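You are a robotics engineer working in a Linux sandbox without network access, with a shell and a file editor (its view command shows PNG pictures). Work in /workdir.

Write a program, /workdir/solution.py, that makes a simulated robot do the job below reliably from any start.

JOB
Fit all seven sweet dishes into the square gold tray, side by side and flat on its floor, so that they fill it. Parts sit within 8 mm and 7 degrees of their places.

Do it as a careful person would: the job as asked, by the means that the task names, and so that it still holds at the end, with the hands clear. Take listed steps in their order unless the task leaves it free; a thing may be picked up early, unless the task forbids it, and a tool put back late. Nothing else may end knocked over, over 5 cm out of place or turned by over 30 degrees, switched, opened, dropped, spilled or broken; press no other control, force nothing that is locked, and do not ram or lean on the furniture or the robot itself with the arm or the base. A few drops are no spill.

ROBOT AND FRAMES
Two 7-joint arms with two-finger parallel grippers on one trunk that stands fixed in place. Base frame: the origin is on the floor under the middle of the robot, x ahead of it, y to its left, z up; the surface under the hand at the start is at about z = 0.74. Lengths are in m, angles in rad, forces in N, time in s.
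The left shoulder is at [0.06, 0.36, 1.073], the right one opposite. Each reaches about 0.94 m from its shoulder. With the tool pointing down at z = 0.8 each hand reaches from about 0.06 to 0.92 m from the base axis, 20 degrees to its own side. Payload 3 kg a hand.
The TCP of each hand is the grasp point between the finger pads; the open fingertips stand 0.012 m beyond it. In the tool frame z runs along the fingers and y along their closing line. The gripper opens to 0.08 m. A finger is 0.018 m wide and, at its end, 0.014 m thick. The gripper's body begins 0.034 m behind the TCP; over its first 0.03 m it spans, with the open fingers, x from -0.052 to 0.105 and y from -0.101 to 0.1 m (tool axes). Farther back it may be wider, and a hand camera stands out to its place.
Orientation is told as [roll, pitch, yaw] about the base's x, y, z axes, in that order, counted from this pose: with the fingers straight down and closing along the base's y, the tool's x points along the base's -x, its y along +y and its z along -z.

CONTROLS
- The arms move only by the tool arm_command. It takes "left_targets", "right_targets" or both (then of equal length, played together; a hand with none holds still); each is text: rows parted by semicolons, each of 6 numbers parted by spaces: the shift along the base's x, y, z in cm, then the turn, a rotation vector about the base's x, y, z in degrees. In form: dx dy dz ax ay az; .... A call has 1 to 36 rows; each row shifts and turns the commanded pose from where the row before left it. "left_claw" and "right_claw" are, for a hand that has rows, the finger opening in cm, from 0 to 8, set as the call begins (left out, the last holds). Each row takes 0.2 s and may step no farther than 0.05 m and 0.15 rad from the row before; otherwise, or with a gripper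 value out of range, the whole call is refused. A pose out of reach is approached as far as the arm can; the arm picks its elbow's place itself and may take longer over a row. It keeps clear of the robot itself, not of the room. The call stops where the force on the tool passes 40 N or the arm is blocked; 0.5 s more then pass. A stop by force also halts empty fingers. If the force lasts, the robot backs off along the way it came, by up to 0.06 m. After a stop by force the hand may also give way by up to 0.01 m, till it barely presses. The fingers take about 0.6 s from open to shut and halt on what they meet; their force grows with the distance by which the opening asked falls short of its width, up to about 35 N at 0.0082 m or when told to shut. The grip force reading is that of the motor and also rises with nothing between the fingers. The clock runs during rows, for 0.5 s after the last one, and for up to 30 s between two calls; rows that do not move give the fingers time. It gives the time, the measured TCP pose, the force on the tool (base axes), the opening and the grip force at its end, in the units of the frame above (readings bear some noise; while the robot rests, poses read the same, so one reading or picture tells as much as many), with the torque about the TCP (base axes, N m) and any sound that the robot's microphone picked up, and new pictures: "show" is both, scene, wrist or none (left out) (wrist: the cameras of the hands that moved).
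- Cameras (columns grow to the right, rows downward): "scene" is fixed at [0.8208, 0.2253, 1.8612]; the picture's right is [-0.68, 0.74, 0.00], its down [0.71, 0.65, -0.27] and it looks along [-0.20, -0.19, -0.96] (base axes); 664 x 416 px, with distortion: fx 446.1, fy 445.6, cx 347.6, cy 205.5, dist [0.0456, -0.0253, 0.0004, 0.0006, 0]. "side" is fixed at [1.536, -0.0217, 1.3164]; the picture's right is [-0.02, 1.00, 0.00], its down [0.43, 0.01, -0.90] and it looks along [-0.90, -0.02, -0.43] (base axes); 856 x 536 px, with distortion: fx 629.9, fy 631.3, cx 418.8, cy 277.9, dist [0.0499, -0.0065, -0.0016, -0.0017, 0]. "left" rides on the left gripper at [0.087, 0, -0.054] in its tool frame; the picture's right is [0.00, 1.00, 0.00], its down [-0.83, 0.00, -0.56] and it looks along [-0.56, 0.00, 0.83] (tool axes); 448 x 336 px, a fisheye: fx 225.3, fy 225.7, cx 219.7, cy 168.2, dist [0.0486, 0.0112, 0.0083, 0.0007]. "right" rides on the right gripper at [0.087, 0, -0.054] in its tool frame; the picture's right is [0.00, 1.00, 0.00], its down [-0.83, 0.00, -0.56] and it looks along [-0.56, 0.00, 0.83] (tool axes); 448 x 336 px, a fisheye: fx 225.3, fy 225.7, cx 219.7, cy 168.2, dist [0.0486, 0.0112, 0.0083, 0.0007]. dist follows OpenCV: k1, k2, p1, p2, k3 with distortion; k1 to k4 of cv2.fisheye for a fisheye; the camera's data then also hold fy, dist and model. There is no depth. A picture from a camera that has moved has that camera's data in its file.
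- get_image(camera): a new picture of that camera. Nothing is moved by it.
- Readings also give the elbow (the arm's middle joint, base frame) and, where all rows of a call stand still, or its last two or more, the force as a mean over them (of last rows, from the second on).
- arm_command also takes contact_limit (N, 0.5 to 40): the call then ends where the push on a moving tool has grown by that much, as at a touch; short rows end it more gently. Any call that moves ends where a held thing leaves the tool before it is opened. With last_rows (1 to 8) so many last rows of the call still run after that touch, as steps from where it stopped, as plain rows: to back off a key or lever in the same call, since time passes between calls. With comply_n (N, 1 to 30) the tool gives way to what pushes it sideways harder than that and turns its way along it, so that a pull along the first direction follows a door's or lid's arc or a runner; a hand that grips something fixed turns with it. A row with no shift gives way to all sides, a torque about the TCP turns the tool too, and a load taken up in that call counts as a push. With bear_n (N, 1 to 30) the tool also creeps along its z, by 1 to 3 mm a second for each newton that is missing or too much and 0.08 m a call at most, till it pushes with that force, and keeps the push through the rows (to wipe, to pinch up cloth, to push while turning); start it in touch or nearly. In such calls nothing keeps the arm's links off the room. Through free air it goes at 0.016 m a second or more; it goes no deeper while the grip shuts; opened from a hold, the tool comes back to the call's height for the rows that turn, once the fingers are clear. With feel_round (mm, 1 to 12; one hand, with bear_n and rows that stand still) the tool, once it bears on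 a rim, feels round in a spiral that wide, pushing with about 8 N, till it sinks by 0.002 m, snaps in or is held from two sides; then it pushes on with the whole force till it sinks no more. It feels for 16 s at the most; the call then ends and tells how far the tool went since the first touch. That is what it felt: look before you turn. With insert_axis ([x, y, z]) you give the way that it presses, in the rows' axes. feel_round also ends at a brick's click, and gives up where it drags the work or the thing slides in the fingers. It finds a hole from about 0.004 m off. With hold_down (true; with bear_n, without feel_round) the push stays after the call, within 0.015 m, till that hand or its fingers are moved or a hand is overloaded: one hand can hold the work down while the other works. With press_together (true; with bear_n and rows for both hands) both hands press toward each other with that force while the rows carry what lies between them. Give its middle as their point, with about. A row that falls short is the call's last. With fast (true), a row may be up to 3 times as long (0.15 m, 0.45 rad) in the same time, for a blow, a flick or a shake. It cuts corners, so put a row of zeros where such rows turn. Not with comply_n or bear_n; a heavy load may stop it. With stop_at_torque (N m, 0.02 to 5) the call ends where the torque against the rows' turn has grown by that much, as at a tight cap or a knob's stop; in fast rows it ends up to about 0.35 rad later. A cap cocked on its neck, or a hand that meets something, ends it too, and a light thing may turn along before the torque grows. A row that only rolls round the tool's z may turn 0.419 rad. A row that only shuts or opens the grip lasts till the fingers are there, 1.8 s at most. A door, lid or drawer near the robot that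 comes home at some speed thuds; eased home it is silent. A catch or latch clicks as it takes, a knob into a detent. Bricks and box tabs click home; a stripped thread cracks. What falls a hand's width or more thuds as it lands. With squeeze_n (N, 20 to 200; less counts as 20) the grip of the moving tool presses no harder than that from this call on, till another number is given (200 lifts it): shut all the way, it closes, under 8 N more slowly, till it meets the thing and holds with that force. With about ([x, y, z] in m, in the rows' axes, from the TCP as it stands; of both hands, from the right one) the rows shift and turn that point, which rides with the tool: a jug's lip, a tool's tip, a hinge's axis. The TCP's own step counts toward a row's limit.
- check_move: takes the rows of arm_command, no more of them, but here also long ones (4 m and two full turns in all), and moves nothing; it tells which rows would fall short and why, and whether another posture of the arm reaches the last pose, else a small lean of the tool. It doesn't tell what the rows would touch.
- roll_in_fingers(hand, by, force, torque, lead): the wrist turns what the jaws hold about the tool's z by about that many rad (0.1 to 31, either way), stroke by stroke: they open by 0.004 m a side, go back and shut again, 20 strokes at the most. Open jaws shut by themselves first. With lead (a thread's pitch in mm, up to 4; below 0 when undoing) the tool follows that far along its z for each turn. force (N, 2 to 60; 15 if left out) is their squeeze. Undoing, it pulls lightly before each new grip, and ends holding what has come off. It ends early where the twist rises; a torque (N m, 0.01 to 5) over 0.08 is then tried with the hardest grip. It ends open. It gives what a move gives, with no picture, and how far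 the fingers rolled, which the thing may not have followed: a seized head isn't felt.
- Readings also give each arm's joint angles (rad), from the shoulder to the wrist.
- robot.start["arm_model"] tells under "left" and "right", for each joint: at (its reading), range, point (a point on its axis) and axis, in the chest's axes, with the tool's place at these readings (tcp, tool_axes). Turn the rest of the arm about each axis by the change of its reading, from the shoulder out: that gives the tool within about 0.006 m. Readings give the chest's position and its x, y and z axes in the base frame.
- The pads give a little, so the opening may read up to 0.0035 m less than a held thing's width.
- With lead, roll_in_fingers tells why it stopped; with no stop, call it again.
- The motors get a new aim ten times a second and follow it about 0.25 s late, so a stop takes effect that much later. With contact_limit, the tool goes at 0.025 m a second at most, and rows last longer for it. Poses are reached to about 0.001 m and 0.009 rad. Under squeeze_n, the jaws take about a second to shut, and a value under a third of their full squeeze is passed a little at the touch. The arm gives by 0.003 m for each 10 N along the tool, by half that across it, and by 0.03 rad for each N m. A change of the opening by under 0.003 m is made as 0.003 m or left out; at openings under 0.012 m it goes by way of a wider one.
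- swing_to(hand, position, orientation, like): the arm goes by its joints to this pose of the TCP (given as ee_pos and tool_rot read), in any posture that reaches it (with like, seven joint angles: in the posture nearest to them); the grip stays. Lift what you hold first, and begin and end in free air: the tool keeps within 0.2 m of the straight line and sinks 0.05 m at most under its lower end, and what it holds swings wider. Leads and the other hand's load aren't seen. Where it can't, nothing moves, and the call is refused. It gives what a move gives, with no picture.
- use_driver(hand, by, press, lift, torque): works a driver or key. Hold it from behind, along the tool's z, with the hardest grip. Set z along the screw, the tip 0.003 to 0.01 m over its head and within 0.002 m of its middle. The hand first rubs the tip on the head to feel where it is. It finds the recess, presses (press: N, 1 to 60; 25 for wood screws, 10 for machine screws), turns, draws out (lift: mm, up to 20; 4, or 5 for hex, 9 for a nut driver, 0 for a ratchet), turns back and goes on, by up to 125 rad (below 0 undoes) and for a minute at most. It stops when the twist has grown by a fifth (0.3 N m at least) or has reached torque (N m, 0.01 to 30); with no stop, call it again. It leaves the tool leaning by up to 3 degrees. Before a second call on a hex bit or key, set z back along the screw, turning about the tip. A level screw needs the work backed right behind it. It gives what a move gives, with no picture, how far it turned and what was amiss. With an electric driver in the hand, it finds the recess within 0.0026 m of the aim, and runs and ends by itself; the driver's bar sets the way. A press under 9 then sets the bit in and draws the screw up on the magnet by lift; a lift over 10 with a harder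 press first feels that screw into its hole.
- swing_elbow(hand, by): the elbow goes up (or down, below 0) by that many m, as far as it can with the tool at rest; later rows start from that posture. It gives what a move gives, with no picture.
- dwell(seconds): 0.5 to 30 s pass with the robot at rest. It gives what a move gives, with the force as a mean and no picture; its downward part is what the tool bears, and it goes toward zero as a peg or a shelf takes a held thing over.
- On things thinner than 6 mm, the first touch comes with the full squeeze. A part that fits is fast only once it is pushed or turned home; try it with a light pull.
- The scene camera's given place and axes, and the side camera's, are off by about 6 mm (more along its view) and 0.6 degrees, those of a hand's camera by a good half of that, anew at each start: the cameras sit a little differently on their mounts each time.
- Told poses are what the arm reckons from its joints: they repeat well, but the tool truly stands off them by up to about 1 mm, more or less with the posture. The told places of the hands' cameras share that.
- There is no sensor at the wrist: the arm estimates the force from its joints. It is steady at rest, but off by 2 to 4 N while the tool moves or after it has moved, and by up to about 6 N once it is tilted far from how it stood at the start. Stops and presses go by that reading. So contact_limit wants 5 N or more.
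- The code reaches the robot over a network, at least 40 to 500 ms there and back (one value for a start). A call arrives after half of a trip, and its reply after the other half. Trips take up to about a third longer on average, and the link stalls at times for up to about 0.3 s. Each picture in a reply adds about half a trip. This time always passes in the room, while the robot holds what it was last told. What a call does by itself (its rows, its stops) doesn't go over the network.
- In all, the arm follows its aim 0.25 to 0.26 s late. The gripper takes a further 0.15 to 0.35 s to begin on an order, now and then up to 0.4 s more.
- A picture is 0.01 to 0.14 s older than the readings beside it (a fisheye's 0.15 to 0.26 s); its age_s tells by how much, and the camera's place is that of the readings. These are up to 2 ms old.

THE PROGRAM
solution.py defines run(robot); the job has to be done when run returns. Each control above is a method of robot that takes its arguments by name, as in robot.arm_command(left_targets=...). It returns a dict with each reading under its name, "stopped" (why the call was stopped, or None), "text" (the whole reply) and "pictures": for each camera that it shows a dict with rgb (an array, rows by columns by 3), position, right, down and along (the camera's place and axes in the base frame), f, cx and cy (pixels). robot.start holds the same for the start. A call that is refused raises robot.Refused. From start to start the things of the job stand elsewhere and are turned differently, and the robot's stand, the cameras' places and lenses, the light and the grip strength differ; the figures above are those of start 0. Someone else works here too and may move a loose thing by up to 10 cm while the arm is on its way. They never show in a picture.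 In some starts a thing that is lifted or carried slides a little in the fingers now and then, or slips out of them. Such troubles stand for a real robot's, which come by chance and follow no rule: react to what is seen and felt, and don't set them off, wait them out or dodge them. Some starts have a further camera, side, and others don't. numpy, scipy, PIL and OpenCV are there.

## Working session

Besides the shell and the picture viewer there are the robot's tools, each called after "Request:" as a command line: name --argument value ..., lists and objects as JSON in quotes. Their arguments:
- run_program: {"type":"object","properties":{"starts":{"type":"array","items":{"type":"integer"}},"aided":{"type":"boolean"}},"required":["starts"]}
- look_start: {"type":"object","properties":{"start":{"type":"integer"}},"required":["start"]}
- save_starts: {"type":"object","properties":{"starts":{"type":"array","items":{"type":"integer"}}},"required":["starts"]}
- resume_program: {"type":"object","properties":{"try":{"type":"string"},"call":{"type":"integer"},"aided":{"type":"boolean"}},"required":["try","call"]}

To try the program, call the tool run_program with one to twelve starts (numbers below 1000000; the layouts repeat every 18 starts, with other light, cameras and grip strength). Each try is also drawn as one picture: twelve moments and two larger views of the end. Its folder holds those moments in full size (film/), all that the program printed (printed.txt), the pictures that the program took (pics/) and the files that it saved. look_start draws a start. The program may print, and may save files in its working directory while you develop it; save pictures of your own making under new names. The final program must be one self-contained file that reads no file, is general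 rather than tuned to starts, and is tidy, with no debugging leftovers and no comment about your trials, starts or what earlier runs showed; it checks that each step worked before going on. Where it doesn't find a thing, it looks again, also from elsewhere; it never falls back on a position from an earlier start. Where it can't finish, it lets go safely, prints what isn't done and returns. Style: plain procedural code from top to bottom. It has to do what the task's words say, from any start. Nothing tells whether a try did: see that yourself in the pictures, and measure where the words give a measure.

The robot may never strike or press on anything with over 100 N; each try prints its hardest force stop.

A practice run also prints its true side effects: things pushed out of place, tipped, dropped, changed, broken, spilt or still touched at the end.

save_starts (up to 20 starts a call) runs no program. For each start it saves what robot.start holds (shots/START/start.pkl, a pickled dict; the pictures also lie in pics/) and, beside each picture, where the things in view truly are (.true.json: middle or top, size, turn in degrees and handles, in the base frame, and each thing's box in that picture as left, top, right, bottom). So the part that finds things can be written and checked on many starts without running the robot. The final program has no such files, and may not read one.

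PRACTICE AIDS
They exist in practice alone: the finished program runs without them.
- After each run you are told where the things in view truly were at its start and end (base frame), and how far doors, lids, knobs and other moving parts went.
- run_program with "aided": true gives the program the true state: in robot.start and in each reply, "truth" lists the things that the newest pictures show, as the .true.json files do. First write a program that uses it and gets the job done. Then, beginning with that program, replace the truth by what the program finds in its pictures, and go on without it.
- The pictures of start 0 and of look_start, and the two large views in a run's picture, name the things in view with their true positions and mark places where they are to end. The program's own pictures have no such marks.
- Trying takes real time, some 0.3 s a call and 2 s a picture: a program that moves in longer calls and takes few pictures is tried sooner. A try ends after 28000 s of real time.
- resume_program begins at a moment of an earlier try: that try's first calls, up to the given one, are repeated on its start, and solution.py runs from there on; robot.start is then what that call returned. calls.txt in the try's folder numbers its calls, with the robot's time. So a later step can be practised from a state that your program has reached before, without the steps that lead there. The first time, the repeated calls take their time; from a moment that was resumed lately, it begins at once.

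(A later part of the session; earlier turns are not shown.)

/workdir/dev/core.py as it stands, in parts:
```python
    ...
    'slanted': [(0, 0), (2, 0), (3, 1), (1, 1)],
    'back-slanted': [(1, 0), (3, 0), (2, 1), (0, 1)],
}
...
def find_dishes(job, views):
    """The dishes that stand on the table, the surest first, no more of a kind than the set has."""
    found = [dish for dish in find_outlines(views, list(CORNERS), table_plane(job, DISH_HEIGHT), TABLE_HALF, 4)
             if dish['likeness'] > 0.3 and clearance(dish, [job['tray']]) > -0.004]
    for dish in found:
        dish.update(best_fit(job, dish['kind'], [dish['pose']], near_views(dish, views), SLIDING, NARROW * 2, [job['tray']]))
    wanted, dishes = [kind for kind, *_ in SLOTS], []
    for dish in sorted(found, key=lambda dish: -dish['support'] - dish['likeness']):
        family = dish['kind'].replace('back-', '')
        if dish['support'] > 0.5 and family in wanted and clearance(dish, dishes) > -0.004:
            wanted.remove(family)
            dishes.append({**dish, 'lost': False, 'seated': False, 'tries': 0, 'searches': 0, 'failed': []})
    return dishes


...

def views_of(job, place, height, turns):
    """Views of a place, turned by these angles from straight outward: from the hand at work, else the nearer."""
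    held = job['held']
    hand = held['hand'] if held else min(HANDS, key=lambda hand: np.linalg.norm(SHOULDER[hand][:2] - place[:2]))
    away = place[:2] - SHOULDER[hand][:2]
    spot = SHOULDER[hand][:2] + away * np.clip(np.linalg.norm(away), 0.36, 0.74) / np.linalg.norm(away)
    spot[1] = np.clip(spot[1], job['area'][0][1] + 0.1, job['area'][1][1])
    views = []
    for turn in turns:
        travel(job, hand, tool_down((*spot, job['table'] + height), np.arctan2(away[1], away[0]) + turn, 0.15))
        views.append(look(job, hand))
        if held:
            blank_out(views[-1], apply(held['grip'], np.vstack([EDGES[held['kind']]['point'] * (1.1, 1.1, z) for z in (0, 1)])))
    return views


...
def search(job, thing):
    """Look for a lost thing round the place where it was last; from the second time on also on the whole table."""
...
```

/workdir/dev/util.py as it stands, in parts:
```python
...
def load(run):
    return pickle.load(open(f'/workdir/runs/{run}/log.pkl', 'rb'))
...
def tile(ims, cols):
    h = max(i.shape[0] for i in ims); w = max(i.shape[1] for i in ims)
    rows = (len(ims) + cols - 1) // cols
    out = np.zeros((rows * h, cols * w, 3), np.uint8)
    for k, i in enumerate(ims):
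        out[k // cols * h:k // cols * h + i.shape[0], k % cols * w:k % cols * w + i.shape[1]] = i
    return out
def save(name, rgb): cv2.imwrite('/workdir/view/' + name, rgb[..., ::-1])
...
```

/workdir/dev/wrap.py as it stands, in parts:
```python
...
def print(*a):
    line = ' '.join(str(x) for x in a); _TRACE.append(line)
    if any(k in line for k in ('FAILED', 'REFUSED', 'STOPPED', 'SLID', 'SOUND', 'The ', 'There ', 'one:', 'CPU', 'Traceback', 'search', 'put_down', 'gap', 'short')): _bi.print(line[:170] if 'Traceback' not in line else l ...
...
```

Request:
run_program --starts '[18,19,20,21,22,23,24,25]' --aided true

```text
start 18: the program ran to its end; ended at 1695 s after 1033 calls; force stops 0; side effects: none; picture: runs/014_start18/film.png
truly, at the start (base frame, m): gold sweet tray middle [0.653, 0.024, 0.751], turned -90.0 degrees; large teal dish middle [0.667, 0.222, 0.767], turned 2.0 degrees; large teal dish middle [0.64, -0.223, 0.767], turned 173.0 degrees; cream dish middle [0.571, -0.433, 0.767], turned -20.0 degrees; slanted blue dish middle [0.762, -0.448, 0.767], turned 92.0 degrees; small pink dish middle [0.829, 0.23, 0.767], turned 71.0 degrees; square yellow dish middle [0.692, 0.431, 0.767], turned -62.0 degrees; small pink dish middle [0.483, 0.235, 0.767], turned -177.0 degrees
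truly, at the end (base frame, m): gold sweet tray middle [0.653, 0.024, 0.751], turned -90.0 degrees; large teal dish middle [0.652, 0.082, 0.775], turned -180.0 degrees; large teal dish middle [0.602, 0.003, 0.779], turned -96.0 degrees; cream dish middle [0.735, -0.059, 0.775], turned -135.0 degrees; slanted blue dish middle [0.56, 0.186, 0.767], turned 12.0 degrees; small pink dish middle [0.737, 0.081, 0.775], turned 90.0 degrees; square yellow dish middle [0.708, 0.024, 0.775], turned -45.0 degrees; small pink dish middle [0.469, 0.042, 0.767], turned 45.0 degrees
ED err [ 0.3 -0.5 29.3] 0.39 deg at [0.6524, -0.0133, 0.8225] F [0.5, -0.5, 0.1] w 0.0158 ["stopped in row 5 (right hand): the force on the tool
  look 224 put_down right t 1453.5
  move right t 1458.4 FAILED err [-0.1  0.6 53.9] 0.56 deg at [0.5546, 0.1979, 0.8388] F [-0.1, 0.4, 0.9] w 0.0158 ["stopped in row 12 (right hand): the force on the tool
  look 225 put_down right t 1462.0
put_down 0.3s small
  move right t 1496.4 FAILED err [ 0.4  0.6 28.9] 0.27 deg at [0.6521, -0.0119, 0.8234] F [0.6, -0.2, 0.4] w 0.0158 ["stopped in row 6 (right hand): the force on the tool
  move right t 1509.0 FAILED err [ 0.3  0.8 28.8] 0.26 deg at [0.652, -0.012, 0.8233] F [1.2, -0.7, 0.1] w 0.0158 ["stopped in row 5 (right hand): the force on the tool c
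  move right t 1521.5 FAILED err [ 0.8 -0.2 28.5] 0.57 deg at [0.6526, -0.0132, 0.8227] F [0.8, 1.1, 1.2] w 0.0158 ["stopped in row 6 (right hand): the force on the tool 
  move right t 1533.9 FAILED err [-0.4  0.6 29.6] 0.04 deg at [0.6523, -0.0123, 0.8227] F [0.5, -0.1, -0.1] w 0.0158 ["stopped in row 5 (right hand): the force on the too
  look 240 put_down right t 1538.3
  move right t 1543.2 FAILED err [ 0.6  0.3 54.1] 0.23 deg at [0.5554, 0.1975, 0.8391] F [1.3, 0.0, 1.2] w 0.0158 ["stopped in row 12 (right hand): the force on the tool 
  look 241 put_down right t 1546.8
put_down 0.2s small
  move right t 1581.2 FAILED err [ 0.3  0.4 28.3] 0.27 deg at [0.6513, -0.0124, 0.8239] F [1.3, 0.2, 1.4] w 0.0158 ["stopped in row 6 (right hand): the force on the tool 
  move right t 1593.7 FAILED err [ 0.8  0.8 28.6] 0.38 deg at [0.6519, -0.012, 0.8239] F [0.0, -0.5, 0.8] w 0.0158 ["stopped in row 6 (right hand): the force on the tool 
  move right t 1606.4 FAILED err [-0.1  0.4 28.4] 0.30 deg at [0.651, -0.0123, 0.8237] F [-0.8, -1.8, 0.5] w 0.0158 ["stopped in row 5 (right hand): the force on the tool
    grip small 0.90 n 49 starts 1 d [ 0.9 -0.1 -1.5] [ 0.1  0.4 -0.2] SLID
  move right t 1618.9 FAILED err [ 0.5  0.1 29.1] 0.40 deg at [0.6522, -0.0128, 0.8232] F [0.4, -0.8, 0.7] w 0.0158 ["stopped in row 5 (right hand): the force on the tool
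  look 256 put_down right t 1623.3
  move right t 1628.2 FAILED err [ 0.2  0.8 53.3] 0.40 deg at [0.5546, 0.1979, 0.8393] F [-0.3, -1.9, 1.3] w 0.0158 ["stopped in row 12 (right hand): the force on the too
  look 257 put_down right t 1631.9
put_down 0.2s small
Not done: the last check of the tray failed. Dishes not in their places: large, slanted, small.
CPU 151 s elbow (-0.3801, 319.6)

start 19: the program ran to its end; ended at 530 s after 275 calls; force stops 0; side effects: none; picture: runs/014_start19/film.png
truly, at the start (base frame, m): gold sweet tray middle [0.596, 0.002, 0.751], turned 94.0 degrees; large teal dish middle [0.542, 0.205, 0.767], turned 2.0 degrees; large teal dish middle [0.541, -0.227, 0.767], turned 2.0 degrees; cream dish middle [0.577, -0.404, 0.767], turned 142.0 degrees; slanted blue dish middle [0.832, -0.296, 0.767], turned -18.0 degrees; small pink dish middle [0.737, 0.268, 0.767], turned 60.0 degrees; square yellow dish middle [0.623, 0.463, 0.767], turned 145.0 degrees; small pink dish middle [0.552, 0.337, 0.767], turned 40.0 degrees
truly, at the end (base frame, m): gold sweet tray middle [0.596, 0.002, 0.751], turned 94.0 degrees; large teal dish middle [0.57, 0.175, 0.776], turned -51.0 degrees; large teal dish middle [0.538, -0.001, 0.775], turned -86.0 degrees; cream dish middle [0.684, -0.076, 0.775], turned -131.0 degrees; slanted blue dish middle [0.573, -0.084, 0.775], turned 3.0 degrees; small pink dish middle [0.596, -0.028, 0.775], turned 4.0 degrees; square yellow dish middle [0.651, 0.005, 0.775], turned 49.0 degrees; small pink dish middle [0.677, 0.063, 0.775], turned 94.0 degrees
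The DROP large (0.5578 0.1535 0.8199 yaw -52.6 tilt 0.3) w 0.0
The large dish slipped out of the fingers.
put_down 0.1s large
search 1.7s large False (0.5578 0.1535 0.8199 yaw -52.6 tilt 0.3) sup 0.40
search 40.5s large False (0.5578 0.1535 0.8199 yaw -52.6 tilt 0.3) sup 0.29
search 38.0s large False (0.5578 0.1535 0.8199 yaw -52.6 tilt 0.3) sup 0.31
The large dish is no longer seen where it was.
search 0.9s large True (0.4598 -0.2462 0.7403 yaw 2.1 tilt 0.0) sup 0.98
  move right t 403.8 FAILED err [ 0.1 -0.1  0.2] 0.15 deg at [0.5734, -0.0844, 0.7951] F [0.4, -0.3, 1.8] w 0.016 ["stopped in row 19 (right hand): the force on the tool 
Not done: the last check of the tray failed. Dishes not in their places: large.
CPU 106 s elbow (-0.3618, 351.5)

start 20: the program ran to its end; ended at 825 s after 420 calls; force stops 0; side effects: none; picture: runs/014_start20/film.png
truly, at the start (base frame, m): gold sweet tray middle [0.621, 0.112, 0.751], turned -89.0 degrees; large teal dish middle [0.593, 0.314, 0.767], turned -3.0 degrees; large teal dish middle [0.619, -0.117, 0.767], turned -179.0 degrees; cream dish middle [0.475, -0.271, 0.767], turned -93.0 degrees; slanted blue dish middle [0.799, -0.283, 0.767], turned -71.0 degrees; small pink dish middle [0.871, 0.313, 0.767], turned 106.0 degrees; square yellow dish middle [0.685, 0.537, 0.767], turned -28.0 degrees; small pink dish middle [0.505, 0.503, 0.767], turned -58.0 degrees
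truly, at the end (base frame, m): gold sweet tray middle [0.621, 0.112, 0.751], turned -89.0 degrees; large teal dish middle [0.562, 0.113, 0.775], turned -89.0 degrees; large teal dish middle [0.619, 0.169, 0.775], turned -179.0 degrees; cream dish middle [0.674, -0.066, 0.773], turned -135.0 degrees; slanted blue dish middle [0.613, -0.034, 0.784], turned 31.0 degrees; small pink dish middle [0.616, 0.083, 0.775], turned 0.0 degrees; square yellow dish middle [0.701, 0.267, 0.781], turned -5.0 degrees; small pink dish middle [0.704, 0.169, 0.775], turned 91.0 degrees
  move left t 95.7 FAILED err [-0.2  0.3  0.1] 0.21 deg at [0.6189, -0.0997, 0.8666] F [1.7, 0.8, -2.9] w 0.0 ['stopped in row 5 (left hand): the held thing left the tool
The large dish slipped out of the fingers.
put_down 0.1s large
search 1.4s large True (0.6213 -0.0991 0.7405 yaw -179.6 tilt 0.0) sup 1.00
The DROP medium (0.6500 -0.0222 0.8202 yaw -125.5 tilt 0.0) w 0.0
The medium dish slipped out of the fingers.
put_down 0.1s medium
search 1.5s medium False (0.6500 -0.0222 0.8202 yaw -125.5 tilt 0.0) sup 0.36
search 28.2s medium False (0.6500 -0.0222 0.8202 yaw -125.5 tilt 0.0) sup 0.39
search 31.5s medium False (0.6500 -0.0222 0.8202 yaw -125.5 tilt 0.0) sup 0.43
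The DROP slanted (0.6355 -0.0338 0.8207 yaw 166.8 tilt 0.2) w 0.0
The slanted dish slipped out of the fingers.
put_down 0.1s slanted
search 1.5s slanted False (0.6355 -0.0338 0.8207 yaw 166.8 tilt 0.2) sup 0.37
search 29.9s slanted False (0.6355 -0.0338 0.8207 yaw 166.8 tilt 0.2) sup 0.17
search 31.5s slanted False (0.6355 -0.0338 0.8207 yaw 166.8 tilt 0.2) sup 0.17
The DROP square (0.6790 0.2279 0.8205 yaw 50.3 tilt 0.1) w 0.0
The square dish slipped out of the fingers.
put_down 0.1s square
search 1.6s square False (0.6790 0.2279 0.8205 yaw 50.3 tilt 0.1) sup 0.31
search 33.9s square False (0.6790 0.2279 0.8205 yaw 50.3 tilt 0.1) sup 0.26
search 35.7s square False (0.6790 0.2279 0.8205 yaw 50.3 tilt 0.1) sup 0.24
    grip small 1.00 n 46 starts 63 d [-1.   0.2  3.4] [ 0.1 -5.7 -0.6] SLID
Not done: the last check of the tray failed. Dishes not in their places: medium, slanted, square.
CPU 223 s elbow (-0.3512, 435.9)

start 21: the program ran to its end; ended at 2239 s after 1185 calls; force stops 0; side effects: none; picture: runs/014_start21/film.png
truly, at the start (base frame, m): gold sweet tray middle [0.539, 0.05, 0.751], turned 176.0 degrees; large teal dish middle [0.499, 0.267, 0.767], turned -6.0 degrees; large teal dish middle [0.611, -0.151, 0.767], turned -178.0 degrees; cream dish middle [0.344, -0.227, 0.767], turned -152.0 degrees; slanted blue dish middle [0.6, -0.403, 0.767], turned -16.0 degrees; small pink dish middle [0.74, 0.378, 0.767], turned 165.0 degrees; square yellow dish middle [0.585, 0.483, 0.767], turned 0.0 degrees; small pink dish middle [0.469, 0.444, 0.767], turned 126.0 degrees
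truly, at the end (base frame, m): gold sweet tray middle [0.539, 0.05, 0.751], turned 176.0 degrees; large teal dish middle [0.496, 0.105, 0.786], turned -70.0 degrees; large teal dish middle [0.535, -0.007, 0.775], turned -4.0 degrees; cream dish middle [0.601, 0.073, 0.781], turned -85.0 degrees; slanted blue dish middle [0.639, 0.013, 0.791], turned -100.0 degrees; small pink dish middle [0.621, 0.199, 0.767], turned 135.0 degrees; square yellow dish middle [0.547, 0.245, 0.767], turned -90.0 degrees; small pink dish middle [0.543, -0.11, 0.767], turned 45.0 degrees

The large dish is no longer seen in its place in the tray.
search 1.9s large True (0.5338 -0.0239 0.7484 yaw -3.9 tilt 0.0) sup 0.89
  move left t 2067.7 FAILED err [ 1.  -0.  33.2] 0.37 deg at [0.5769, 0.048, 0.8597] F [0.9, -0.6, 1.4] w 0.0158 ["stopped in row 4 (left hand): the force on the tool cha
  move left t 2074.9 FAILED err [-0.4 -0.  32.3] 0.19 deg at [0.5757, 0.0483, 0.8597] F [-0.2, 0.2, 0.0] w 0.0158 ["stopped in row 4 (left hand): the force on the tool ch
  move left t 2082.0 FAILED err [ 0.4 -0.  32.3] 0.14 deg at [0.5763, 0.0484, 0.8596] F [-0.8, 0.2, 0.3] w 0.0158 ["stopped in row 4 (left hand): the force on the tool ch
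  move left t 2089.0 FAILED err [ 0.6 -0.2 32. ] 0.12 deg at [0.5764, 0.0483, 0.8594] F [-1.0, 1.0, 1.4] w 0.0158 ["stopped in row 4 (left hand): the force on the tool ch
  look 253 put_down left t 2093.1
put_down 0.1s small
  move left t 2125.3 FAILED err [ 0.6 -0.4 32.9] 0.29 deg at [0.5761, 0.0472, 0.8593] F [-0.9, 0.2, 1.1] w 0.0158 ["stopped in row 4 (left hand): the force on the tool ch
  move left t 2132.4 FAILED err [ 0.2 -0.2 32.5] 0.31 deg at [0.5757, 0.0474, 0.8595] F [-0.9, -1.1, 0.5] w 0.0158 ["stopped in row 4 (left hand): the force on the tool c
  move left t 2139.6 FAILED err [ 0.6  0.2 31.8] 0.18 deg at [0.5763, 0.0486, 0.8594] F [1.1, -0.1, 1.1] w 0.0158 ["stopped in row 4 (left hand): the force on the tool ch
  move left t 2147.1 FAILED err [-0.  -0.3 31.7] 0.20 deg at [0.5756, 0.0479, 0.8592] F [0.6, -0.6, 1.2] w 0.0158 ["stopped in row 4 (left hand): the force on the tool ch
  look 260 put_down left t 2151.3
put_down 0.2s small
  move left t 2183.1 FAILED err [ 0.6 -0.3 32.6] 0.21 deg at [0.576, 0.0474, 0.859] F [0.8, -1.2, 0.9] w 0.0158 ["stopped in row 4 (left hand): the force on the tool chan
  move left t 2190.3 FAILED err [ 0.  -0.  32.7] 0.20 deg at [0.5755, 0.0481, 0.859] F [0.6, -0.2, 1.1] w 0.0158 ["stopped in row 4 (left hand): the force on the tool cha
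  move left t 2197.4 FAILED err [ 0.4  0.  32.2] 0.41 deg at [0.5758, 0.0485, 0.8587] F [1.6, -0.6, 0.5] w 0.0158 ["stopped in row 5 (left hand): the force on the tool ch
  move left t 2204.6 FAILED err [-0.1  0.2 32.6] 0.40 deg at [0.5759, 0.0489, 0.8592] F [-0.1, -0.8, 1.4] w 0.0158 ["stopped in row 4 (left hand): the force on the tool c
  look 267 put_down left t 2208.8
put_down 0.2s small
Not done: the last check of the tray failed. Dishes not in their places: large, medium, slanted, square, small, small.
CPU 299 s elbow (-0.3581, 539.0)

start 22: the program ran to its end; ended at 486 s after 286 calls; force stops 0; side effects: none; picture: runs/014_start22/film.png
truly, at the start (base frame, m): gold sweet tray middle [0.606, -0.075, 0.751], turned -90.0 degrees; large teal dish middle [0.557, 0.131, 0.767], turned 4.0 degrees; large teal dish middle [0.586, -0.274, 0.767], turned -179.0 degrees; cream dish middle [0.471, -0.429, 0.767], turned 64.0 degrees; slanted blue dish middle [0.855, -0.305, 0.767], turned 70.0 degrees; small pink dish middle [0.714, 0.258, 0.767], turned 82.0 degrees; square yellow dish middle [0.723, 0.4, 0.767], turned -102.0 degrees; small pink dish middle [0.54, 0.334, 0.767], turned 134.0 degrees; sweet set carton middle [0.9, 0.37, 0.79], turned -87.0 degrees
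truly, at the end (base frame, m): gold sweet tray middle [0.606, -0.075, 0.751], turned -90.0 degrees; large teal dish middle [0.604, -0.018, 0.775], turned 179.0 degrees; large teal dish middle [0.548, -0.075, 0.775], turned -90.0 degrees; cream dish middle [0.688, -0.158, 0.775], turned -135.0 degrees; slanted blue dish middle [0.612, -0.231, 0.767], turned 173.0 degrees; small pink dish middle [0.605, -0.103, 0.775], turned 0.0 degrees; square yellow dish middle [0.661, -0.075, 0.775], turned -135.0 degrees; small pink dish middle [0.691, -0.019, 0.775], turned 90.0 degrees
The DROP large (0.5625 0.1054 0.8199 yaw -10.9 tilt 0.2) w 0.0
The large dish slipped out of the fingers.
put_down 0.1s large
search 1.5s large True (0.5621 0.1054 0.7400 yaw -10.9 tilt 0.0) sup 1.00
The DROP slanted (0.6361 -0.1897 0.8201 yaw 156.2 tilt 0.2) w 0.0
The slanted dish slipped out of the fingers.
put_down 0.1s slanted
search 1.2s slanted False (0.6361 -0.1897 0.8201 yaw 156.2 tilt 0.2) sup 0.15
search 17.7s slanted False (0.6361 -0.1897 0.8201 yaw 156.2 tilt 0.2) sup 0.20
search 25.9s slanted False (0.6361 -0.1897 0.8201 yaw 156.2 tilt 0.2) sup 0.13
Not done: the last check of the tray failed. Dishes not in their places: slanted.
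CPU 74 s elbow (-0.3939, 189.1)

start 23: the program ran to its end; ended at 492 s after 283 calls; force stops 0; side effects: none; picture: runs/014_start23/film.png
truly, at the start (base frame, m): gold sweet tray middle [0.516, 0.107, 0.751], turned 11.0 degrees; large teal dish middle [0.654, 0.329, 0.767], turned -9.0 degrees; large teal dish middle [0.677, -0.128, 0.767], turned 173.0 degrees; cream dish middle [0.461, -0.301, 0.767], turned -111.0 degrees; slanted blue dish middle [0.638, -0.238, 0.767], turned 2.0 degrees; small pink dish middle [0.739, 0.487, 0.767], turned 73.0 degrees; square yellow dish middle [0.579, 0.55, 0.767], turned 90.0 degrees; small pink dish middle [0.465, 0.495, 0.767], turned 55.0 degrees
truly, at the end (base frame, m): gold sweet tray middle [0.516, 0.107, 0.751], turned 11.0 degrees; large teal dish middle [0.505, 0.163, 0.775], turned -169.0 degrees; large teal dish middle [0.46, 0.096, 0.775], turned -79.0 degrees; cream dish middle [0.613, 0.041, 0.775], turned -124.0 degrees; slanted blue dish middle [0.53, -0.045, 0.773], turned 21.0 degrees; small pink dish middle [0.589, 0.179, 0.775], turned 101.0 degrees; square yellow dish middle [0.571, 0.119, 0.775], turned -34.0 degrees; small pink dish middle [0.522, 0.079, 0.775], turned 11.0 degrees
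  check: left hand would fall short: row 3, 4, 5, 6 (row 3: the arm would meet the other arm; short by 0.127 m and 0.297 rad; another posture of the arm reaches the last 
The DROP slanted (0.5219 -0.0126 0.8204 yaw 10.0 tilt 0.0) w 0.0
The slanted dish slipped out of the fingers.
put_down 0.1s slanted
search 1.2s slanted False (0.5219 -0.0126 0.8204 yaw 10.0 tilt 0.0) sup 0.22
search 27.0s slanted False (0.5219 -0.0126 0.8204 yaw 10.0 tilt 0.0) sup 0.20
search 26.6s slanted False (0.5219 -0.0126 0.8204 yaw 10.0 tilt 0.0) sup 0.16
  look 61 put_down left t 400.2
    grip small 1.00 n 22 starts 63 d [ 2.9  0.1 -3.2] [ 0.1 -1.1  0. ] SLID
  move left t 412.9 FAILED err [ 0.1 -0.3  2.6] 0.34 deg at [0.5798, 0.2811, 0.7867] F [-0.1, -0.2, 0.5] w 0.0158 ["stopped in row 8 (left hand): the force on the tool ch
put_down 1.1s small
Not done: the last check of the tray failed. Dishes not in their places: slanted.
CPU 83 s elbow (-0.351, 155.0)

start 24: the program ran to its end; ended at 2302 s after 1330 calls; force stops 0; side effects: none; picture: runs/014_start24/film.png
truly, at the start (base frame, m): gold sweet tray middle [0.627, 0.113, 0.751], turned -1.0 degrees; large teal dish middle [0.562, 0.345, 0.767], turned 5.0 degrees; large teal dish middle [0.536, -0.1, 0.767], turned 165.0 degrees; cream dish middle [0.458, -0.308, 0.767], turned 139.0 degrees; slanted blue dish middle [0.697, -0.302, 0.767], turned -73.0 degrees; small pink dish middle [0.715, 0.365, 0.767], turned 55.0 degrees; square yellow dish middle [0.704, 0.551, 0.767], turned 28.0 degrees; small pink dish middle [0.531, 0.571, 0.767], turned 116.0 degrees
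truly, at the end (base frame, m): gold sweet tray middle [0.627, 0.113, 0.751], turned -1.0 degrees; large teal dish middle [0.613, 0.288, 0.775], turned 29.0 degrees; large teal dish middle [0.571, 0.054, 0.78], turned 113.0 degrees; cream dish middle [0.472, 0.059, 0.776], turned 120.0 degrees; slanted blue dish middle [0.545, -0.047, 0.767], turned 180.0 degrees; small pink dish middle [0.458, 0.192, 0.767], turned 90.0 degrees; square yellow dish middle [0.505, 0.314, 0.767], turned 0.0 degrees; small pink dish middle [0.531, 0.571, 0.767], turned 116.0 degrees
.2] w 0.0 ['stopped in row 4 (left hand): the held thing left the to
The small dish slipped out of the fingers.
put_down 0.1s small
search 1.6s small True (0.7192 0.3575 0.7400 yaw 60.7 tilt 0.0) sup 1.00
  move left t 2177.8 FAILED err [-0.   0.4  7. ] 0.64 deg at [0.6829, 0.0197, 0.833] F [0.4, -2.5, -0.7] w 0.0156 ["stopped in row 11 (left hand): the force on the tool c
  move left t 2185.8 FAILED err [0.6 0.3 8. ] 0.19 deg at [0.6839, 0.0196, 0.8333] F [0.5, 0.5, 2.2] w 0.0156 ["stopped in row 11 (left hand): the force on the tool chang
  move left t 2193.8 FAILED err [0.1 0.1 9.3] 0.22 deg at [0.684, 0.0194, 0.8337] F [-0.5, -0.9, 1.1] w 0.0156 ["stopped in row 10 (left hand): the force on the tool chan
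  move left t 2201.7 FAILED err [ 0.7 -0.1  8.8] 0.26 deg at [0.6843, 0.0191, 0.8335] F [1.5, -2.4, 2.4] w 0.0156 ["stopped in row 10 (left hand): the force on the tool c
  look 307 put_down left t 2206.1
  move left t 2214.4 FAILED err [-0.3  0.   2.5] 0.21 deg at [0.4659, 0.2321, 0.7859] F [-0.7, -1.5, 1.0] w 0.0156 ["stopped in row 29 (left hand): the force on the tool 
put_down 0.2s small
  move left t 2239.4 FAILED err [-0.2  0.3  7.3] 0.41 deg at [0.6827, 0.0189, 0.8333] F [-0.3, 0.9, 1.4] w 0.0156 ["stopped in row 10 (left hand): the force on the tool c
  move left t 2247.5 FAILED err [ 0.4 -0.1  7. ] 0.30 deg at [0.6833, 0.019, 0.8334] F [1.3, -2.6, 1.2] w 0.0156 ["stopped in row 11 (left hand): the force on the tool ch
  move left t 2255.6 FAILED err [ 0.3 -0.5  6.7] 0.77 deg at [0.6832, 0.0188, 0.8331] F [-0.7, -3.6, 1.2] w 0.0156 ["stopped in row 11 (left hand): the force on the tool 
  move left t 2263.4 FAILED err [0.4 0.5 7.3] 0.31 deg at [0.6835, 0.0192, 0.8335] F [-0.5, -2.5, 2.8] w 0.0156 ["stopped in row 10 (left hand): the force on the tool cha
  look 314 put_down left t 2268.6
  move left t 2272.6 FAILED err [ 0.5 -0.1 67.8] 0.51 deg at [0.4664, 0.1114, 0.853] F [1.2, -1.4, 0.9] w 0.0156 ["stopped in row 8 (left hand): the force on the tool cha
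  look 315 put_down left t 2275.8
  move left t 2284.1 FAILED err [ 0.3 -0.4  0.9] 0.10 deg at [0.4664, 0.1911, 0.7857] F [0.5, -1.0, 0.9] w 0.0156 ["stopped in row 29 (left hand): the force on the tool c
put_down 0.2s small
The tray is no longer seen where it was.
search 1.4s tray True (0.6269 0.1129 0.7400 yaw -0.7 tilt 0.0) sup 0.72
Not done: the last check of the tray failed. Dishes not in their places: large, large, medium, slanted, square, small, small.
CPU 282 s elbow (-0.3511, 662.8)

start 25: the program ran to its end; ended at 557 s after 283 calls; force stops 0; side effects: none; picture: runs/014_start25/film.png
truly, at the start (base frame, m): gold sweet tray middle [0.677, 0.056, 0.751], turned -101.0 degrees; large teal dish middle [0.643, 0.305, 0.767], turned 7.0 degrees; large teal dish middle [0.751, -0.174, 0.767], turned 177.0 degrees; cream dish middle [0.582, -0.358, 0.767], turned 74.0 degrees; slanted blue dish middle [0.811, -0.325, 0.767], turned -117.0 degrees; small pink dish middle [0.641, 0.452, 0.767], turned 35.0 degrees; square yellow dish middle [0.511, 0.53, 0.767], turned 69.0 degrees; small pink dish middle [0.366, 0.262, 0.767], turned 103.0 degrees
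truly, at the end (base frame, m): gold sweet tray middle [0.677, 0.056, 0.751], turned -101.0 degrees; large teal dish middle [0.688, 0.113, 0.775], turned 169.0 degrees; large teal dish middle [0.621, 0.067, 0.775], turned -102.0 degrees; cream dish middle [0.743, -0.041, 0.775], turned -146.0 degrees; slanted blue dish middle [0.634, -0.021, 0.775], turned -11.0 degrees; small pink dish middle [0.68, 0.235, 0.759], turned 93.0 degrees; square yellow dish middle [0.732, 0.047, 0.775], turned -57.0 degrees; small pink dish middle [0.672, 0.028, 0.775], turned -11.0 degrees
The DROP medium (0.6879 -0.1417 0.8203 yaw 166.8 tilt 0.3) w 0.0
The medium dish slipped out of the fingers.
put_down 0.1s medium
search 1.5s medium True (0.6875 -0.1454 0.7402 yaw 167.0 tilt 0.0) sup 1.00
  move right t 234.1 FAILED err [-0.1  0.3  0.2] 0.27 deg at [0.7356, -0.0304, 0.7939] F [-0.5, 0.9, -0.3] w 0.0158 ["stopped in row 19 (right hand): the force on the too
The DROP small (0.7398 0.1980 0.8200 yaw 65.2 tilt 0.2) w 0.0
The small dish slipped out of the fingers.
put_down 0.1s small
search 1.4s small False (0.7398 0.1980 0.8200 yaw 65.2 tilt 0.2) sup 0.00
search 22.7s small False (0.7398 0.1980 0.8200 yaw 65.2 tilt 0.2) sup 0.32
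search 24.6s small False (0.7398 0.1980 0.8200 yaw 65.2 tilt 0.2) sup 0.29
Not done: the last check of the tray failed. Dishes not in their places: small.
CPU 79 s elbow (-0.3521, 425.4)
```

```bash
cd /workdir/dev; cat > t_drop.py <<'E'
from util import *
import re,glob,os
ims=[]
for run in sorted(os.path.basename(p) for p in glob.glob('/workdir/runs/%s_*'%sys.argv[1])):
    L=load(run); T=open(f'/workdir/runs/{run}/trace.txt').read().split('\n')
    for n,l in enumerate(T):
        if 'slipped out' in l:
            k=int(re.search(r'look (\d+)',next(x for x in T[n:] if 'views_of' in x)).group(1))
            e=L[k]; kind=l.split()[1]; d=[d for d in e['before']['dishes'] if d['lost'] and d['searches']==1 and d['kind']==kind][-1]
            word={'large':'large','medium':'cream','slanted':'slanted','back-slanted':'slanted','square':'square','small':'small'}[kind]
            ts=[t for t in e['truth'] if word in t['name']]
            t=min(ts,key=lambda t:np.hypot(*(t['centre'][:2]-d['pose'][:2,3]))) if ts else None
            print(run,k,kind,'DROP' if 'DROP' in T[n-1] else 'natural',np.round(d['pose'][:3,3],3),t and (t['centre'],'tilt',t['tilt']),next(x for x in T[n:] if x.startswith('search'))[:30])
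            if t is None or t['tilt']>2:
                im=e['view']['rgb'].copy(); cv2.putText(im,f"{run[9:]}/{k} {kind} {t and t['tilt']}",(5,20),0,0.7,(255,0,0),2); ims.append(im)
save('a.png',tile(ims,4))
E
python t_drop.py 014
```

```text
014_start18 16 large DROP [0.583 0.006 0.82 ] ([0.603, 0.003, 0.778], 'tilt', 6) search 1.4s large True (0.5873
014_start18 40 large DROP [0.653 0.103 0.82 ] ([0.655, 0.076, 0.775], 'tilt', 0) search 1.6s large True (0.6550
014_start18 53 slanted DROP [ 0.647 -0.124  0.82 ] ([0.644, -0.124, 0.767], 'tilt', 0) search 1.3s slanted True (0.64
014_start18 102 slanted natural [0.591 0.066 0.82 ] ([0.56, 0.186, 0.767], 'tilt', 90) search 1.6s slanted False (0.5
014_start19 16 large DROP [0.558 0.153 0.82 ] ([0.57, 0.173, 0.776], 'tilt', 16) search 1.7s large False (0.557
014_start20 16 large natural [ 0.619 -0.099  0.821] ([0.621, -0.117, 0.767], 'tilt', 0) search 1.4s large True (0.6213
014_start20 29 medium DROP [ 0.65  -0.022  0.82 ] ([0.663, -0.048, 0.775], 'tilt', 22) search 1.5s medium False (0.65
014_start20 54 slanted DROP [ 0.636 -0.034  0.821] ([0.613, -0.034, 0.784], 'tilt', 47) search 1.5s slanted False (0.6
014_start20 79 square DROP [0.679 0.228 0.82 ] ([0.701, 0.267, 0.781], 'tilt', 29) search 1.6s square False (0.67
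014_start21 24 large DROP [0.489 0.109 0.821] ([0.506, 0.115, 0.787], 'tilt', 15) search 1.2s large False (0.489
014_start21 49 medium DROP [0.554 0.042 0.82 ] ([0.602, 0.072, 0.781], 'tilt', 18) search 1.7s medium False (0.55
014_start21 95 slanted DROP [0.621 0.017 0.82 ] ([0.639, 0.013, 0.792], 'tilt', 39) search 1.9s slanted False (0.6
014_start21 120 square natural [0.584 0.484 0.821] ([0.584, 0.483, 0.767], 'tilt', 0) search 1.4s square True (0.583
014_start21 130 square natural [0.546 0.244 0.821] ([0.546, 0.247, 0.767], 'tilt', 0) search 2.0s square True (0.545
014_start21 189 small natural [ 0.547 -0.115  0.82 ] ([0.545, -0.113, 0.767], 'tilt', 0) search 1.5s small True (0.5503
014_start21 227 small natural [0.627 0.205 0.82 ] ([0.627, 0.203, 0.767], 'tilt', 0) search 1.5s small True (0.6329
014_start21 237 small natural [0.628 0.205 0.82 ] ([0.623, 0.204, 0.767], 'tilt', 0) search 1.7s small True (0.6287
014_start22 21 large DROP [0.563 0.105 0.82 ] ([0.565, 0.122, 0.767], 'tilt', 0) search 1.5s large True (0.5621
014_start22 34 slanted DROP [ 0.636 -0.19   0.82 ] ([0.612, -0.231, 0.767], 'tilt', 90) search 1.2s slanted False (0.6
014_start23 31 slanted DROP [ 0.522 -0.013  0.82 ] ([0.53, -0.045, 0.773], 'tilt', 66) search 1.2s slanted False (0.5
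014_start24 16 large DROP [0.614 0.248 0.82 ] ([0.605, 0.278, 0.777], 'tilt', 17) search 1.7s large True (0.6158
014_start24 75 large DROP [0.584 0.04  0.82 ] ([0.569, 0.042, 0.785], 'tilt', 5) search 1.5s large True (0.5859
014_start24 120 medium DROP [0.551 0.041 0.82 ] ([0.472, 0.059, 0.776], 'tilt', 28) search 2.0s medium True (0.486
014_start24 211 slanted natural [ 0.545 -0.049  0.82 ] ([0.545, -0.051, 0.767], 'tilt', 0) search 1.6s slanted True (0.54
014_start24 300 small natural [0.722 0.361 0.819] ([0.712, 0.362, 0.767], 'tilt', 0) search 1.6s small True (0.7192
014_start25 26 medium DROP [ 0.688 -0.142  0.82 ] ([0.685, -0.157, 0.767], 'tilt', 0) search 1.5s medium True (0.687
014_start25 49 small DROP [0.74  0.198 0.82 ] ([0.68, 0.235, 0.759], 'tilt', 90) search 1.4s small False (0.739
```

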